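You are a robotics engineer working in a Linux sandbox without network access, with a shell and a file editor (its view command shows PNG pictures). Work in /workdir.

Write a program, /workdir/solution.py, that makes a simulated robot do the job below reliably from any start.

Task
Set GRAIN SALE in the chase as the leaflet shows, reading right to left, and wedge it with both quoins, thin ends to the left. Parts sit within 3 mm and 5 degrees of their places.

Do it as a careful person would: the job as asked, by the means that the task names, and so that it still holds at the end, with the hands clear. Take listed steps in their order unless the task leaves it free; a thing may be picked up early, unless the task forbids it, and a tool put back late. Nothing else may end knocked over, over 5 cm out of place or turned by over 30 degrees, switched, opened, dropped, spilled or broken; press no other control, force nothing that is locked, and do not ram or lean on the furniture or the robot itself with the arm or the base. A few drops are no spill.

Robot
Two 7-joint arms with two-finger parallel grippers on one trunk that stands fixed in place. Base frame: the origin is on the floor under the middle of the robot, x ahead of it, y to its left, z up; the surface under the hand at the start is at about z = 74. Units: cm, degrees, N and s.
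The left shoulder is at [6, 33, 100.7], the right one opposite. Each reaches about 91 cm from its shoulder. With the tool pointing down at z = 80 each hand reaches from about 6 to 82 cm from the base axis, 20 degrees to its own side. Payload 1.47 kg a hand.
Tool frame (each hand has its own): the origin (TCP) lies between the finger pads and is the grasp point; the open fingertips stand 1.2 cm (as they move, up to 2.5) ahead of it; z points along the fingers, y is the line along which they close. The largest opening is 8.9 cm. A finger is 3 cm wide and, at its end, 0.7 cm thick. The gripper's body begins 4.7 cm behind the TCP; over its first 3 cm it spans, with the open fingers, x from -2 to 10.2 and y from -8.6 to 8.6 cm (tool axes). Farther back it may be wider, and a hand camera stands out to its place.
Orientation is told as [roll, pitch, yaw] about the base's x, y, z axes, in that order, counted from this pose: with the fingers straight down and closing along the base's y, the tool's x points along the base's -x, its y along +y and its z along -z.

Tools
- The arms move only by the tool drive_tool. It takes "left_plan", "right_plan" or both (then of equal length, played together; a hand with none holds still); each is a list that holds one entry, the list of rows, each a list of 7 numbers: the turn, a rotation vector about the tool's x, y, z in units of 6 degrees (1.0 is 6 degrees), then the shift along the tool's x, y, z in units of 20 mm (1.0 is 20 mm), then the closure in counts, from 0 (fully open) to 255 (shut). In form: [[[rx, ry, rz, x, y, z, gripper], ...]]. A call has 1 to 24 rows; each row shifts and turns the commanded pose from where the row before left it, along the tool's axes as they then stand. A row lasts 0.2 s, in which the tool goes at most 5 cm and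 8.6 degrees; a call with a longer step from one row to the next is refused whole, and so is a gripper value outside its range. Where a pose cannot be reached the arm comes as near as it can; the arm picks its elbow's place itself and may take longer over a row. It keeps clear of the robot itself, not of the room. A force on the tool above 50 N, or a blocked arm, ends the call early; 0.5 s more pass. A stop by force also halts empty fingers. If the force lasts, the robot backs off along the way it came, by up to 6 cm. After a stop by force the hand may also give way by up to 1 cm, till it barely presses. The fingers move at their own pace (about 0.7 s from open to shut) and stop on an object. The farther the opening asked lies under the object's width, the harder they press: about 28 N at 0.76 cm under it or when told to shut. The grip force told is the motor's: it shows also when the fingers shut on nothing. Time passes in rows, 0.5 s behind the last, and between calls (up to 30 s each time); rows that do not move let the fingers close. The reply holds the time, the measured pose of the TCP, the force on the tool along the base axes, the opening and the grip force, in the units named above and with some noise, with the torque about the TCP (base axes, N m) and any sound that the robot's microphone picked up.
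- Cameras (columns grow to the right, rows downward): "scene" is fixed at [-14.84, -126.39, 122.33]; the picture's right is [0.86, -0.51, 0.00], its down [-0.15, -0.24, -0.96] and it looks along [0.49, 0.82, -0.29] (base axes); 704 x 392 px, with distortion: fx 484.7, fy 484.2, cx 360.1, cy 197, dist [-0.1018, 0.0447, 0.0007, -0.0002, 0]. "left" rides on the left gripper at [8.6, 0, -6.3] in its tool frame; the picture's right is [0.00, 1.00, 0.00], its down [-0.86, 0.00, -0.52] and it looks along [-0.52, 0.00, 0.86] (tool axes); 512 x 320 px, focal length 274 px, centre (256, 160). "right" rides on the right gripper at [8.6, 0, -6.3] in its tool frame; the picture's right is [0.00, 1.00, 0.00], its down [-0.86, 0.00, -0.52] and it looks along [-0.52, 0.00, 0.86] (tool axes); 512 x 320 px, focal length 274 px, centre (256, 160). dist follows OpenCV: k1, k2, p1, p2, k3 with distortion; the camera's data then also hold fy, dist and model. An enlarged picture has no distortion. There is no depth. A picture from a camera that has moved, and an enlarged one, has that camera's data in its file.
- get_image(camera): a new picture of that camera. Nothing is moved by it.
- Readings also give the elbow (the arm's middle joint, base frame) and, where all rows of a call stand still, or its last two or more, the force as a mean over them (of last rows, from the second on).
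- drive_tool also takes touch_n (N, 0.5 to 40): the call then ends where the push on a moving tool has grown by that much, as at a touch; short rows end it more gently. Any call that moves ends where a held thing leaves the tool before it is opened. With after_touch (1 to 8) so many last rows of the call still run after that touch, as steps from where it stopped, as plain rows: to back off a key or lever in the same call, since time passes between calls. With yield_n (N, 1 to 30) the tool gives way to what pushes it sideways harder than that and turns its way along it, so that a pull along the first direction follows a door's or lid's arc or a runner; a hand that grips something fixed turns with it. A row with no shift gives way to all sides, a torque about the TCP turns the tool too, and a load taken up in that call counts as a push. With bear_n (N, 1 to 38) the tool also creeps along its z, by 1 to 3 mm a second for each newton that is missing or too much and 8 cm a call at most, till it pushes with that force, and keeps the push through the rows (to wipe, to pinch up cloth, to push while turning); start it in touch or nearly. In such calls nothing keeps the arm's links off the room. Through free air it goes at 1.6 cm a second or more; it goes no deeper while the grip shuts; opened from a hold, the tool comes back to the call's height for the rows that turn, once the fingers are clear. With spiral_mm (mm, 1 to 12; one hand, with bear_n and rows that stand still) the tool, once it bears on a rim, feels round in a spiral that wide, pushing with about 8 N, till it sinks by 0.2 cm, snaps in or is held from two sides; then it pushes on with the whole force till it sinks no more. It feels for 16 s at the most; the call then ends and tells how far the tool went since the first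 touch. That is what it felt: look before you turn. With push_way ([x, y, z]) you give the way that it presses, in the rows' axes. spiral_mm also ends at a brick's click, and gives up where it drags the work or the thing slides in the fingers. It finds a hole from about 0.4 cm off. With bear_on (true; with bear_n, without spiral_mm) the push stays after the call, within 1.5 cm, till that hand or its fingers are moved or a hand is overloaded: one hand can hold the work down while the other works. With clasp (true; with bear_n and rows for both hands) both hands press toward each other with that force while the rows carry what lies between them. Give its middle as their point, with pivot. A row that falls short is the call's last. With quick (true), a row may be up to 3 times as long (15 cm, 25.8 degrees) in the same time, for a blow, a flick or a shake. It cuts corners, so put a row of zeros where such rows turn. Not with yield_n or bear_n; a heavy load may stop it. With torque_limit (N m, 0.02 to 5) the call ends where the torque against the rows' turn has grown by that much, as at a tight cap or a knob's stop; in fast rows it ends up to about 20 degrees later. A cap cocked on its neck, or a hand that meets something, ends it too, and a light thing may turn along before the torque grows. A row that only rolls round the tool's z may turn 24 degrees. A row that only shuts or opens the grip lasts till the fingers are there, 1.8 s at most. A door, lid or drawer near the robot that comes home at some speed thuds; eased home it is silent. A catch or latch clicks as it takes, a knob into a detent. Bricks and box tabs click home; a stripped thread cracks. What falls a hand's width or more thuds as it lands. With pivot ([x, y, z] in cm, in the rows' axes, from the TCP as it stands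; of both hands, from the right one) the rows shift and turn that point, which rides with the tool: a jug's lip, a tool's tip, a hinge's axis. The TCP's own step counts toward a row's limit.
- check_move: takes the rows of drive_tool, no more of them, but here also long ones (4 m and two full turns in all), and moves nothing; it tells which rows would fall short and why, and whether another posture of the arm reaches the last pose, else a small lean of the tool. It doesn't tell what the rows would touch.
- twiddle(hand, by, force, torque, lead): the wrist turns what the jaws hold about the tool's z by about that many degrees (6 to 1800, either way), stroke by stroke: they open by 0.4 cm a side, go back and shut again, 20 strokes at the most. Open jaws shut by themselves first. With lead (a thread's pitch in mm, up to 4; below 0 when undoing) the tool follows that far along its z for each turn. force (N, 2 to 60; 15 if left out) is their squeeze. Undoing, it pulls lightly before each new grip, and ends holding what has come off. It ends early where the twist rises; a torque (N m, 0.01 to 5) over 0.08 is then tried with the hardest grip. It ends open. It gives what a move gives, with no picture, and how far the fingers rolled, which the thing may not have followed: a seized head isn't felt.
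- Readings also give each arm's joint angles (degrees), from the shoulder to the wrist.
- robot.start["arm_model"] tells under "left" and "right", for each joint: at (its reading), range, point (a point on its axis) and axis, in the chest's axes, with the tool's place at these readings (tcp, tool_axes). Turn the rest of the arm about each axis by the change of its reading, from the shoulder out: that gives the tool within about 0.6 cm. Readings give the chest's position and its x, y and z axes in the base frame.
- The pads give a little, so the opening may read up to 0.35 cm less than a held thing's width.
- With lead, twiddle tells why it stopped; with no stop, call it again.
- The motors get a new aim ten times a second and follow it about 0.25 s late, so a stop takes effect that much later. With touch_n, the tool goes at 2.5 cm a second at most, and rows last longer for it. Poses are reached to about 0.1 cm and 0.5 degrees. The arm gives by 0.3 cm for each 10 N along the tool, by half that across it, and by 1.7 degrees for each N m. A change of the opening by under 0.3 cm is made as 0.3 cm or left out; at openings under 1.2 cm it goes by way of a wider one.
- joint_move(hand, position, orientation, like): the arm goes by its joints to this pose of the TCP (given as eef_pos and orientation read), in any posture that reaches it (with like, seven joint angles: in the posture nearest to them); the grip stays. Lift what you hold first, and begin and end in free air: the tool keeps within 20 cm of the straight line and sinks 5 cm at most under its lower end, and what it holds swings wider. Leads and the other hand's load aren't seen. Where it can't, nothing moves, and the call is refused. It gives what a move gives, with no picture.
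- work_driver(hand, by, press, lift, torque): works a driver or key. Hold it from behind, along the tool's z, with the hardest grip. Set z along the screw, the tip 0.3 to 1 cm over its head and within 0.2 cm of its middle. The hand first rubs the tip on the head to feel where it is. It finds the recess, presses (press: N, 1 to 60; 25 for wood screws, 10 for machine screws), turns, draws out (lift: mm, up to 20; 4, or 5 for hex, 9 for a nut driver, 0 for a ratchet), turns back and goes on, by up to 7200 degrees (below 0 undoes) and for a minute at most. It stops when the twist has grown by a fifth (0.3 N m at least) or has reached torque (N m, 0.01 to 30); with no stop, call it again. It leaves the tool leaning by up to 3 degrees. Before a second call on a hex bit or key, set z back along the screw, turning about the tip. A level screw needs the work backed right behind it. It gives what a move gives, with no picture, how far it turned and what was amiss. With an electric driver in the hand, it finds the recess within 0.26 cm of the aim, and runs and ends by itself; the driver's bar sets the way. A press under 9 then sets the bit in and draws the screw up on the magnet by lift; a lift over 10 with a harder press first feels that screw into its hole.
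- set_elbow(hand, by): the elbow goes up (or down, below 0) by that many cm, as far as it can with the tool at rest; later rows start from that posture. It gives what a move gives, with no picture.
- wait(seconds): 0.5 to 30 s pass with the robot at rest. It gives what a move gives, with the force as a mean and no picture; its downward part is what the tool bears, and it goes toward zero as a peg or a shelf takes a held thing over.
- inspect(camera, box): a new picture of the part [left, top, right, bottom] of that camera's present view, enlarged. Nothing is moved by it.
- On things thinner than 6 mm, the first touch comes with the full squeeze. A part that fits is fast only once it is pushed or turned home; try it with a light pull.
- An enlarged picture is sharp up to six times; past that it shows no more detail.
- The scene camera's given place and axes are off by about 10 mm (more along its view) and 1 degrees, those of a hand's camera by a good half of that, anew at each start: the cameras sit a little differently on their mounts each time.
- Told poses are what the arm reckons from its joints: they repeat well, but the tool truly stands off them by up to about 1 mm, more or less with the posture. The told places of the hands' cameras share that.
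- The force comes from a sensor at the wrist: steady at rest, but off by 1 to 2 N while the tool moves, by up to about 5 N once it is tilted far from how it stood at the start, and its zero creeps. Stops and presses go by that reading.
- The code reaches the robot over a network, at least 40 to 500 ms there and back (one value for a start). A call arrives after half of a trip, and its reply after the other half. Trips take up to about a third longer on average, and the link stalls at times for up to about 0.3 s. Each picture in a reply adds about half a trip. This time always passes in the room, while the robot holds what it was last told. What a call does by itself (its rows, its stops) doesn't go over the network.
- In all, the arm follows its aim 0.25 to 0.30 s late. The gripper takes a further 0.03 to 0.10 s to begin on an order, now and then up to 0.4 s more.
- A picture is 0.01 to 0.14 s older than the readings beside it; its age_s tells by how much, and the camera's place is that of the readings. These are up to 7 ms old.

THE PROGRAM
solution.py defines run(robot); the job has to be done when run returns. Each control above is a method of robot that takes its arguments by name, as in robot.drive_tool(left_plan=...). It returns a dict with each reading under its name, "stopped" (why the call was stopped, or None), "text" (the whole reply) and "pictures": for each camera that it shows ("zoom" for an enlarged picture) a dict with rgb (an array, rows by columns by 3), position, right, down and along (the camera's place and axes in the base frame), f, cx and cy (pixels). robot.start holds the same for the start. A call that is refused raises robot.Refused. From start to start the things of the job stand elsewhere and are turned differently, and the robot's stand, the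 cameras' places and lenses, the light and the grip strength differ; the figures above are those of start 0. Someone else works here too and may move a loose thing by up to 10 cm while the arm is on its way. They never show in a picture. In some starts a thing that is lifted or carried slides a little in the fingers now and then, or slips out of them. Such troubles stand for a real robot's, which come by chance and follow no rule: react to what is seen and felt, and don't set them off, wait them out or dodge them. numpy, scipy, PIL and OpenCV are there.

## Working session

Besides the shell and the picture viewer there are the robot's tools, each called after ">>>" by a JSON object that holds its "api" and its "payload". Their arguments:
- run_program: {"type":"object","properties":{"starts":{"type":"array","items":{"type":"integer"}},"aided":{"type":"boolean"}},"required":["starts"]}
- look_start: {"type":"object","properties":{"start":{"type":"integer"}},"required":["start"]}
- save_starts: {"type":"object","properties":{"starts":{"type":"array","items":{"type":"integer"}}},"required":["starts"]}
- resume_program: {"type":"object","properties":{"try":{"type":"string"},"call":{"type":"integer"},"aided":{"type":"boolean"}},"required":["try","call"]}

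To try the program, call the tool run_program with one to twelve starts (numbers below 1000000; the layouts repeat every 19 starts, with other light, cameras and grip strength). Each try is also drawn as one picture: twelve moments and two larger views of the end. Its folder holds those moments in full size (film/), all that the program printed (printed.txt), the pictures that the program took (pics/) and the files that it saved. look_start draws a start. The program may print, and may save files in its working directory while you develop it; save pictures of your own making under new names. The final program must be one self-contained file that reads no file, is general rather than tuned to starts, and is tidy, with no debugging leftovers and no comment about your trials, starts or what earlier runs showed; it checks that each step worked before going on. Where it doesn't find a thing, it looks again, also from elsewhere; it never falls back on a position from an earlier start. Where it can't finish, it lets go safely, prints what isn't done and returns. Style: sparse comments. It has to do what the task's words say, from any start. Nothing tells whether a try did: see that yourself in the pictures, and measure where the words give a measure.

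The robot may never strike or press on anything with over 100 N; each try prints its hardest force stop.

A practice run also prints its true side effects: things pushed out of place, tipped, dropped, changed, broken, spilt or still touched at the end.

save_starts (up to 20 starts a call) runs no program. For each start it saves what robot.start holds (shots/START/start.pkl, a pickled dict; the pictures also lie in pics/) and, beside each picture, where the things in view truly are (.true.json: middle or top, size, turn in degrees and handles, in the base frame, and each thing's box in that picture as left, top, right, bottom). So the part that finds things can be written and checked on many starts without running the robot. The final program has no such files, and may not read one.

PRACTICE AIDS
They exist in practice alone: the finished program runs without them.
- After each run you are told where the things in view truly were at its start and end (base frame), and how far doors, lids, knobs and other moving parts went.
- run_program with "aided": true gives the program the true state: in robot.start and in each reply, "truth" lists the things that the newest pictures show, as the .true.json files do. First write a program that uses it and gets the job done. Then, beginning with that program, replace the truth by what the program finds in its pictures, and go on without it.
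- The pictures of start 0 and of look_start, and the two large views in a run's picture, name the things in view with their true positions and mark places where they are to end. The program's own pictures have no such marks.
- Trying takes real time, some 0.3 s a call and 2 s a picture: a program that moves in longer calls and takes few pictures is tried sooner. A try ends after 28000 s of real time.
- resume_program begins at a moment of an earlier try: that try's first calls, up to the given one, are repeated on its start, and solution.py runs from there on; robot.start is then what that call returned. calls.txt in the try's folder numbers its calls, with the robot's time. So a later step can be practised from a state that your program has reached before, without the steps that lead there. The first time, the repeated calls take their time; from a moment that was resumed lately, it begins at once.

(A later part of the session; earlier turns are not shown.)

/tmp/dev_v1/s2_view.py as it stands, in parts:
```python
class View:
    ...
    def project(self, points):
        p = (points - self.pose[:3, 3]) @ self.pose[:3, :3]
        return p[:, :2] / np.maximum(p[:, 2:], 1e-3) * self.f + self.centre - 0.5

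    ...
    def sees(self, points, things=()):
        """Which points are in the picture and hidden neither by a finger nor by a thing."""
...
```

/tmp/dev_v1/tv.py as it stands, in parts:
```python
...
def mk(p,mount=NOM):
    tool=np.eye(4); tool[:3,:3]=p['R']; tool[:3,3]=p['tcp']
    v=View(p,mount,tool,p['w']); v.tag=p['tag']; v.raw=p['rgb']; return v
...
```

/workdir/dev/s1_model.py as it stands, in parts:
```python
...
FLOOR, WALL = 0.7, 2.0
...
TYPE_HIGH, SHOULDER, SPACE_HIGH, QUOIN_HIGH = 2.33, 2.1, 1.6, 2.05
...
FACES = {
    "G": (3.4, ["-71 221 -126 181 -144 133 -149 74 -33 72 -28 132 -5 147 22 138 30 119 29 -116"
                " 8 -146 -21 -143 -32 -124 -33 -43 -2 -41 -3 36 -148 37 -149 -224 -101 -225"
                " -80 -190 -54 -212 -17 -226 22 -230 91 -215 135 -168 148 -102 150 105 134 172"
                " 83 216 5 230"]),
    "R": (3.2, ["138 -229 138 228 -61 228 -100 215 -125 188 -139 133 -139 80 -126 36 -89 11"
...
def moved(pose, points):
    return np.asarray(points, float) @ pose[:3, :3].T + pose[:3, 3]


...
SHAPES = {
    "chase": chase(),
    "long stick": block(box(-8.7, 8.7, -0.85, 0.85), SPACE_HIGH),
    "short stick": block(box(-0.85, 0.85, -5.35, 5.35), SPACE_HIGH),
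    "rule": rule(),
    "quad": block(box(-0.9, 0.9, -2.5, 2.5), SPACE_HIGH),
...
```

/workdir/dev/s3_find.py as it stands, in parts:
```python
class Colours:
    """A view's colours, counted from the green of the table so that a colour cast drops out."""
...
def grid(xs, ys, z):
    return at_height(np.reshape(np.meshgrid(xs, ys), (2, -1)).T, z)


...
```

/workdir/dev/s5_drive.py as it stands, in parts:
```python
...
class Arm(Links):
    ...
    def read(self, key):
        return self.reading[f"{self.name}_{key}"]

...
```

```bash
cd /workdir; ls runs/00[2-6]*/ runs/002_start1/pics runs/003_start0/pics | head -120; sed -n 150,200p runs/010_start8/notes.txt | cut -c1-200; cat runs/010_start8/printed.txt
```

```text
runs/002_start1/:
pics

runs/002_start1/pics:
000_left.json
000_left.png
000_right.json
000_right.png
000_scene.json
000_scene.png

runs/003_start0/:
calls.txt
film
film.png
pics
printed.txt
solution.py

runs/003_start0/pics:
000_left.json
000_left.png
000_right.json
000_right.png
000_scene.json
000_scene.png
002_right.json
002_right.png
003_zoom.json
003_zoom.png
004_zoom.json
004_zoom.png
005_zoom.json
005_zoom.png

runs/004_start0/:
calls.txt
film
film.png
pics
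printed.txt
solution.py
z0.png
z1.png
z2.png
z3.png
z4.png
z5.png
z6.png
z7.png
z8.png
z9.png

runs/005_start0/:
calls.txt
film
film.png
log.pkl
pics
printed.txt
solution.py

runs/006_start0/:
calls.txt
film
film.png
log.pkl
pics
printed.txt
solution.py

runs/006_start5/:
calls.txt
film
film.png
pics
printed.txt
solution.py
 916.4 p102 touch True 0.01
 923.7 p102 skim -0.02
 927.9 p102 push True 0.41
 938.6 p103 chase [0.06 0.02 0.  ][0.  0.  0.1] 0.69 343
 938.6 p103 seen foot stick 0.90 [-0.07 -0.05  0.  ][0. 0. 0.]
 938.6 p103 plan red quoin [ 54.73 -23.08] right [180.  16.   0.] [ 53. -24.]
 946.3 p105 spot red quoin [-0.04  0.09  0.  ][ 0.  0. -0.] 0.93 0.65
 951.9 p105 close_on 1.89 1.83
 962.4 p106 plan red quoin [ 53. -24.] right [270.   0.   0.] None
 967.6 p108 spot red quoin [-0.01 -0.05  0.  ][ 0.   0.  -1.2] 0.93 0.77
 973.2 p108 close_on 4.00 3.99
 980.3 p110 chase [ 0.01 -0.05  0.  ][ 0.   0.  -0.1] 0.84 190
 984.1 p110 wall -0.01
 988.6 p110 touch True 0.16
1003.6 p110 wedge red quoin 3 True -1.60
1007.5 p110 wedge red quoin 5 True -1.78
1010.8 p110 wedge red quoin 7 False -2.20
1019.4 p111 chase [0.   0.01 0.  ][0.  0.  0.1] 0.72 323
1019.4 p111 seen red quoin 0.58 [ 2.15 -0.01  0.  ][ 0.   0.  -0.5]
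1019.4 p111 plan green quoin [ 31.02 -26.47] left [90.  0.  0.] None
1026.7 p113 spot green quoin [-0.04  0.01  0.  ][0.  0.  0.3] 0.97 0.76
1032.9 p113 close_on 4.00 3.99
1037.8 p115 chase [ 0.01 -0.07  0.  ][0.  0.  0.1] 0.67 152
1042.0 p115 wall 0.00
1046.5 p115 touch True 0.20
1060.4 p115 wedge green quoin 3 True -1.61
1064.0 p115 wedge green quoin 5 True -1.75
1067.3 p115 wedge green quoin 7 False -2.20
1071.7 p116 chase [-0.03  0.05  0.  ][0. 0. 0.] 0.78 340
1071.7 p116 seen green quoin 0.55 [2.04 0.01 0.  ][ 0.   0.  -0.2]
17 placed 2 retries
```

View /workdir/runs/010_start8/film.png

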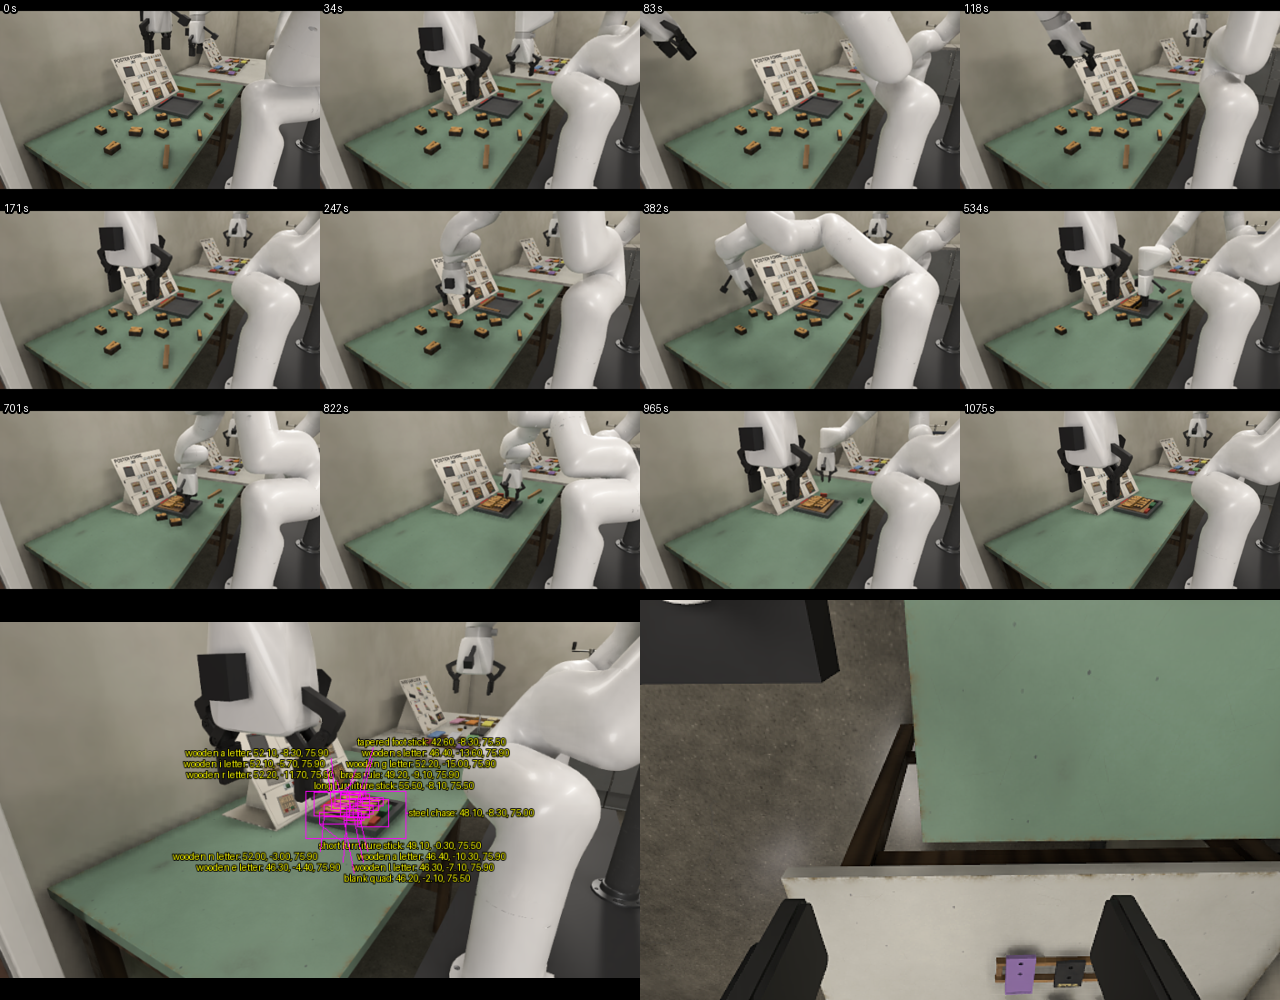

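```bash
cd /workdir; python3 -c "
import cv2,numpy as np
ims=[cv2.imread(f'runs/004_start0/z{i}.png') for i in range(10)]
print([i.shape for i in ims])
ims=[cv2.resize(i,(512,320)) for i in ims]+[np.zeros((320,512,3),np.uint8)]*2
cv2.imwrite('/tmp/a.png',np.vstack([np.hstack(ims[i:i+3]) for i in range(0,12,3)]))
"
```

```text
[(320, 512, 3), (320, 512, 3), (320, 512, 3), (320, 512, 3), (320, 512, 3), (320, 512, 3), (320, 512, 3), (320, 512, 3), (320, 512, 3), (320, 512, 3)]
```

View /tmp/a.png

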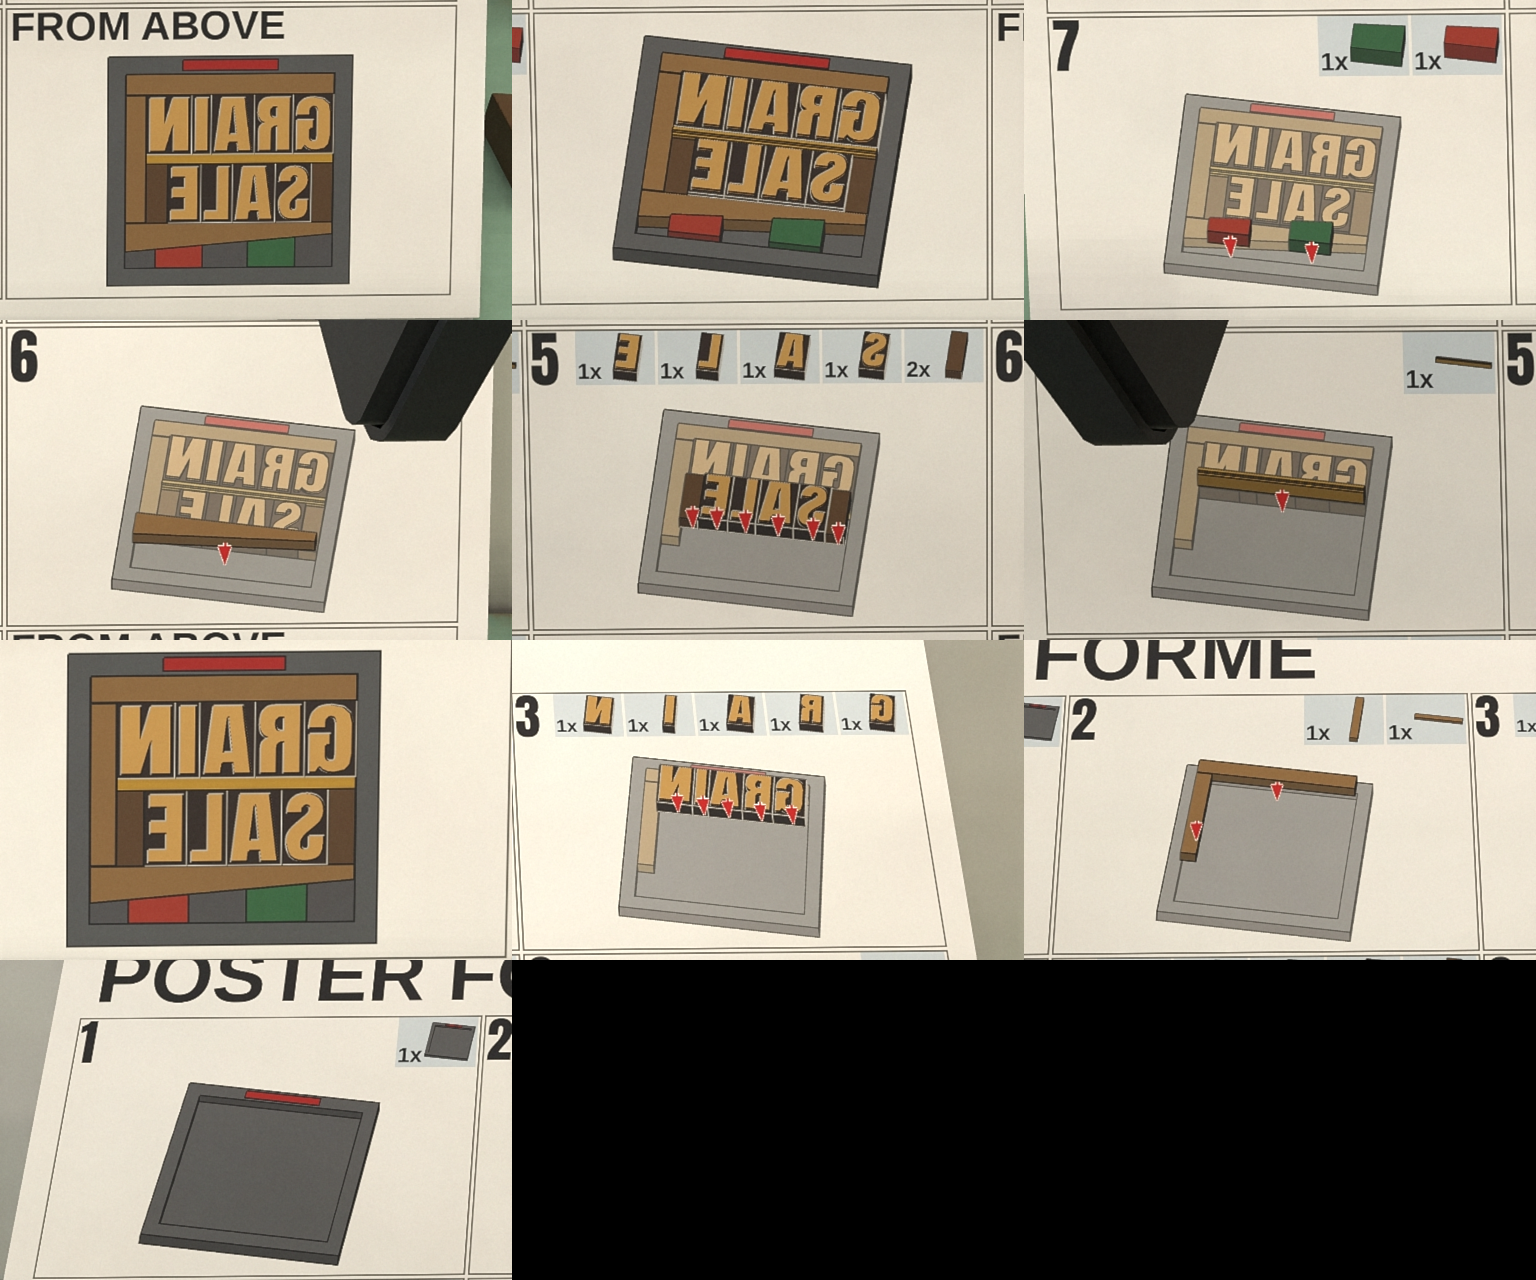

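```bash
cd /workdir; cp -r dev /tmp/dev_v2; grep -h close_on runs/010*/notes.txt | grep -v FAILED | awk '{printf "%s:%+.2f ", $4, $5-$4} END{print ""}'; for s in 0 2 5 14 17; do echo == $s; grep -E "RETRY|take_stock" runs/010_start$s/notes.txt | cut -c1-60; done
cat > dev/t8.py <<'E'
exec(open('dev/tv.py').read())
import collections
for s in (0,2,5,8,14,17):
    L,b=pickle.load(open(f'runs/010_start{s}/log.pkl','rb'))
    acc=collections.defaultdict(list)
    for p in L:
        if p['tag'] not in('view_chase','gaze'): continue
        v=mk(p,p['mount']); ch=p['chase']
        things=[(SHAPES[n],ch@q) for n,q in p['placed']]+[(SHAPES['chase'],ch)]+[(SHAPES[n],q) for n,q in p['loose']]
        log=np.log(cv2.GaussianBlur(v.rgb,(0,0),1.0)+4); red,blue=log[...,0]-log[...,1],log[...,2]-log[...,1]
        c=Colours(v)
        if c.table.sum()<500: acc['notable'].append(np.zeros((1,3))); continue
        F=np.dstack([red-np.median(red[c.table]),blue-np.median(blue[c.table]),log[...,1]-np.median(log[...,1][c.table])])
        def add(k,pts):
            pts=pts[v.sees(pts,things)]
            if len(pts):
                cc,rr=np.int32(np.rint(v.project(pts))).T; acc[k].append(F[rr,cc])
        if len(p['placed'])<7: add('floor',moved(ch,grid(np.arange(-5,7,.5),np.arange(-7,-2,.5),FLOOR+.03)))
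        add('wall',moved(ch,grid(np.arange(-9,9,.5),[-8.9,-9.2],WALL+.03)))
        for n,q in p['placed']:
            sh=SHAPES[n]; w,l=sh.size
            if n in FACES:
                g=grid(np.arange(-w/2+.2,w/2-.1,.1),np.arange(-2.3,2.3,.1),TYPE_HIGH+.03)
                d=np.array([max(cv2.pointPolygonTest(np.float32(sh.face[0]),(float(x),float(y)),True),-9) if len(sh.face)==1 else min(cv2.pointPolygonTest(np.float32(sh.face[0]),(float(x),float(y)),True),-cv2.pointPolygonTest(np.float32(sh.face[1]),(float(x),float(y)),True)) for x,y,_ in g[::5]])
                add('face',moved(ch@q,g[::5][d>.25])); add('shoulder',moved(ch@q,g[::5][d<-.35]))
            else: add(n.split()[-1] if 'quoin' not in n else n,moved(ch@q,grid(np.linspace(-.3,.3,7)*w,np.linspace(-.25,.25,7)*l*(.4 if n=='rule' else 1)+.5*(n=='foot stick'),sh.height+.03)))
    print('start',s,len(acc.pop('notable',[])))
    for k,a in acc.items():
        a=np.vstack(a); a=np.c_[a,a[:,0]-a[:,1]]
        print(f'  {k:10}',*[f"{n}"+str(np.percentile(a[:,i],[3,50,97]).round(2)) for i,n in enumerate(('r','b','L','r-b'))])
E
python3 dev/t8.py
```

```text
1.70:-0.01 1.70:-0.03 1.70:+0.03 5.00:+0.00 5.00:+0.00 5.00:+0.00 5.00:+0.00 5.00:+0.00 0.80:+0.02 5.00:+0.00 5.00:+0.00 5.00:+0.00 5.00:+0.00 5.00:+0.00 5.00:+0.00 1.85:+0.05 4.00:+0.01 4.00:+0.01 1.70:-0.02 1.70:+0.02 1.70:-0.02 1.70:-0.02 5.00:+0.00 5.00:+0.00 5.00:+0.00 5.00:+0.00 5.00:+0.00 5.00:+0.00 0.80:+0.00 5.00:+0.00 5.00:+0.00 5.00:+0.00 5.00:+0.00 3.00:+0.00 5.00:+0.00 5.00:+0.00 1.85:+0.07 4.00:+0.00 1.70:-0.03 1.70:+0.02 5.00:-0.01 5.00:-0.01 5.00:-0.01 5.00:-0.01 5.00:-0.01 0.80:-0.01 1.70:+0.01 1.70:+0.01 1.70:+0.01 5.00:+0.01 5.00:+0.01 5.00:+0.01 5.00:+0.01 5.00:+0.01 5.00:+0.01 0.80:+0.01 5.00:+0.01 5.00:+0.01 5.00:+0.01 5.00:+0.01 5.00:+0.01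 5.00:+0.01 5.00:+0.01 1.85:+0.04 1.85:+0.07 1.89:-0.06 4.00:-0.01 4.00:-0.01 
== 0
  92.2 p18 take_stock S:0.94@33,-10 A:0.93@60,34 A:0.92@65,2
 152.1 p22 RETRY short stick it is out of reach
 157.4 p23 take_stock S:0.60@33,-10 A:0.60@60,34 A:0.60@65,2
 161.4 p24 RETRY short stick it is out of reach
 166.4 p25 take_stock S:0.92@33,-10 N:0.92@52,7 short stick:
 170.2 p26 RETRY short stick it is out of reach
 175.3 p27 take_stock N:0.93@52,7 S:0.92@33,-10 short stick:
 179.1 p28 RETRY short stick it is out of reach
 184.1 p29 take_stock S:0.92@33,-10 N:0.92@52,7 short stick:
 187.9 p30 RETRY short stick it is out of reach
== 2
  96.9 p18 take_stock E:0.94@64,11 A:0.94@50,39 A:0.94@53,31
 539.7 p49 RETRY rule it slipped out of the fingers
== 5
  94.8 p18 take_stock L:0.94@50,34 A:0.94@70,32 S:0.93@43,-6
 129.7 p21 RETRY long stick it did not meet its neighbour
 159.1 p24 take_stock S:0.95@43,-6 foot stick:0.97@46,-21 gr
 188.6 p30 take_stock A:0.94@70,32 L:0.94@50,34 S:0.93@43,-6
 219.4 p36 take_stock S:0.95@43,-6 A:0.95@42,13 G:0.94@53,18
 219.4 p36 RETRY long stick it is not to be seen
 227.7 p37 take_stock A:0.96@42,13 G:0.94@53,18 N:0.90@46,24
 260.7 p44 take_stock L:0.94@50,34 A:0.94@70,32 S:0.93@43,-6
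 287.6 p50 take_stock S:0.95@43,-6 A:0.94@42,13 G:0.94@53,18
 287.6 p50 RETRY long stick it is not to be seen
 294.6 p51 take_stock A:0.95@42,13 G:0.95@53,18 N:0.91@46,24
 328.5 p58 take_stock A:0.94@70,32 L:0.94@50,34 S:0.93@43,-6
 358.8 p64 take_stock S:0.95@43,-6 A:0.94@42,13 G:0.94@53,18
 358.8 p64 RETRY long stick it is not to be seen
 366.5 p65 take_stock A:0.95@42,13 G:0.94@53,18 N:0.90@46,24
 400.0 p72 take_stock L:0.94@50,34 A:0.94@70,32 S:0.93@43,-6
 430.6 p78 take_stock S:0.95@43,-6 A:0.95@42,13 G:0.94@53,18
 430.6 p78 RETRY long stick it is not to be seen
== 14
  92.0 p18 take_stock G:0.96@54,21 S:0.95@60,45 E:0.95@50,28
 931.8 p83 RETRY red quoin it slipped out of the fingers
 933.1 p83 RETRY red quoin the arm fell short
 939.8 p84 take_stock green quoin:0.94@51,-42 red quoin:0.80
== 17
  74.5 p18 take_stock A:0.94@53,34 A:0.92@50,26 L:0.92@67,24
 720.3 p79 take_stock foot stick:0.99@49,-37 green quoin:0.9
 742.3 p85 take_stock S:0.89@78,56 foot stick:0.98@49,-37 gr
 963.4 p104 RETRY red quoin it does not stand where it was p
 967.6 p105 take_stock green quoin:0.60@69,-23
 995.3 p112 take_stock green quoin:0.91@69,-23
1016.2 p118 take_stock green quoin:0.92@69,-23
1016.2 p118 RETRY red quoin it is not to be seen
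1020.1 p119 take_stock green quoin:0.60@69,-23
1053.0 p126 take_stock green quoin:0.88@69,-23
1074.6 p132 take_stock green quoin:0.91@69,-23
1074.6 p132 RETRY red quoin it is not to be seen
1079.8 p133 take_stock green quoin:0.60@69,-23
1111.6 p140 take_stock green quoin:0.90@69,-23
1132.5 p146 take_stock green quoin:0.90@69,-23
1132.5 p146 RETRY red quoin it is not to be seen
1137.2 p147 take_stock green quoin:0.60@69,-23
1167.9 p154 take_stock green quoin:0.91@69,-23
1188.5 p160 take_stock green quoin:0.92@69,-23
1188.5 p160 RETRY red quoin it is not to be seen
start 0 0
  floor      r[0.15 0.17 0.19] b[0.13 0.15 0.16] L[-0.58 -0.33 -0.23] r-b[-0.01  0.02  0.05]
  wall       r[0.15 0.16 0.16] b[0.14 0.15 0.16] L[-0.32 -0.28 -0.24] r-b[-0.01  0.01  0.02]
  stick      r[0.35 0.41 0.43] b[-0.27 -0.24 -0.14] L[-0.49 -0.25 -0.1 ] r-b[0.49 0.65 0.7 ]
start 2 0
  floor      r[0.16 0.17 0.19] b[0.14 0.15 0.16] L[-0.76 -0.22 -0.08] r-b[0.01 0.02 0.04]
  stick      r[0.37 0.41 0.43] b[-0.26 -0.21 -0.13] L[-0.78 -0.55 -0.23] r-b[0.49 0.62 0.68]
  face       r[0.39 0.44 0.48] b[-0.44 -0.37 -0.32] L[-0.46 -0.3  -0.07] r-b[0.72 0.81 0.92]
  shoulder   r[0.28 0.33 0.39] b[-0.14 -0.01  0.06] L[-1.6  -1.22 -0.88] r-b[0.23 0.34 0.53]
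start 5 0
  floor      r[0.14 0.15 0.16] b[0.15 0.16 0.16] L[-0.33 -0.16 -0.07] r-b[-0.01 -0.    0.01]
  wall       r[0.14 0.15 0.16] b[0.15 0.16 0.16] L[-0.36 -0.15 -0.05] r-b[-0.01 -0.    0.01]
start 8 0
  floor      r[0.17 0.18 0.19] b[0.15 0.16 0.18] L[-0.62 -0.38 -0.14] r-b[0.   0.01 0.03]
  stick      r[0.4  0.44 0.47] b[-0.3  -0.23 -0.19] L[-0.49 -0.29 -0.05] r-b[0.59 0.67 0.76]
  face       r[0.4  0.43 0.47] b[-0.42 -0.34 -0.29] L[-0.1   0.11  0.25] r-b[0.69 0.78 0.88]
  shoulder   r[0.28 0.34 0.44] b[-0.35  0.02  0.07] L[-1.12 -0.92 -0.51] r-b[0.22 0.32 0.71]
  wall       r[0.17 0.18 0.2 ] b[0.14 0.16 0.17] L[-0.73 -0.5  -0.2 ] r-b[-0.    0.02  0.05]
  rule       r[0.38 0.41 0.46] b[-0.78 -0.65 -0.54] L[-0.48 -0.2   0.03] r-b[0.93 1.05 1.22]
  quad       r[0.38 0.41 0.43] b[-0.16 -0.11 -0.07] L[-0.78 -0.63 -0.54] r-b[0.46 0.52 0.59]
  red quoin  r[0.19 0.34 0.88] b[-0.36  0.01  0.17] L[-2.1  -1.26 -0.53] r-b[0.02 0.38 0.98]
start 14 0
  floor      r[0.17 0.19 0.19] b[0.15 0.17 0.18] L[-0.69 -0.4  -0.17] r-b[-0.01  0.02  0.04]
  stick      r[0.39 0.44 0.48] b[-0.3  -0.22 -0.17] L[-0.63 -0.36 -0.06] r-b[0.57 0.66 0.78]
  face       r[0.4  0.44 0.48] b[-0.42 -0.35 -0.29] L[-0.21  0.07  0.2 ] r-b[0.7  0.79 0.89]
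  shoulder   r[0.28 0.35 0.45] b[-0.47  0.02  0.09] L[-1.24 -0.95 -0.35] r-b[0.2  0.33 0.9 ]
  wall       r[0.16 0.18 0.19] b[0.14 0.17 0.19] L[-0.67 -0.46 -0.24] r-b[-0.03  0.02  0.05]
  rule       r[0.4  0.43 0.5 ] b[-0.74 -0.61 -0.47] L[-0.82 -0.35 -0.09] r-b[0.89 1.04 1.23]
  quad       r[0.37 0.4  0.44] b[-0.18 -0.1  -0.05] L[-0.97 -0.68 -0.55] r-b[0.42 0.5  0.62]
  red quoin  r[0.18 0.26 0.46] b[-0.32  0.07  0.17] L[-1.78 -1.3  -0.64] r-b[0.01 0.18 0.77]
start 17 0
  floor      r[0.17 0.18 0.19] b[0.16 0.17 0.18] L[-0.38 -0.22 -0.14] r-b[0.   0.01 0.03]
  stick      r[0.35 0.42 0.47] b[-0.34 -0.22 -0.13] L[-0.72 -0.4  -0.02] r-b[0.49 0.64 0.79]
  face       r[0.36 0.43 0.49] b[-0.45 -0.36 -0.16] L[-0.34 -0.    0.21] r-b[0.52 0.79 0.92]
  shoulder   r[0.26 0.33 0.43] b[-0.49  0.01  0.08] L[-1.39 -0.98 -0.49] r-b[0.18 0.32 0.89]
  wall       r[0.16 0.17 0.19] b[0.14 0.16 0.17] L[-0.84 -0.31 -0.13] r-b[-0.    0.01  0.04]
  rule       r[0.17 0.41 0.44] b[-0.75 -0.63 -0.2 ] L[-0.81 -0.48  0.41] r-b[0.38 1.03 1.17]
  quad       r[0.33 0.38 0.42] b[-0.16 -0.09 -0.01] L[-1.02 -0.65 -0.43] r-b[0.34 0.47 0.57]
```

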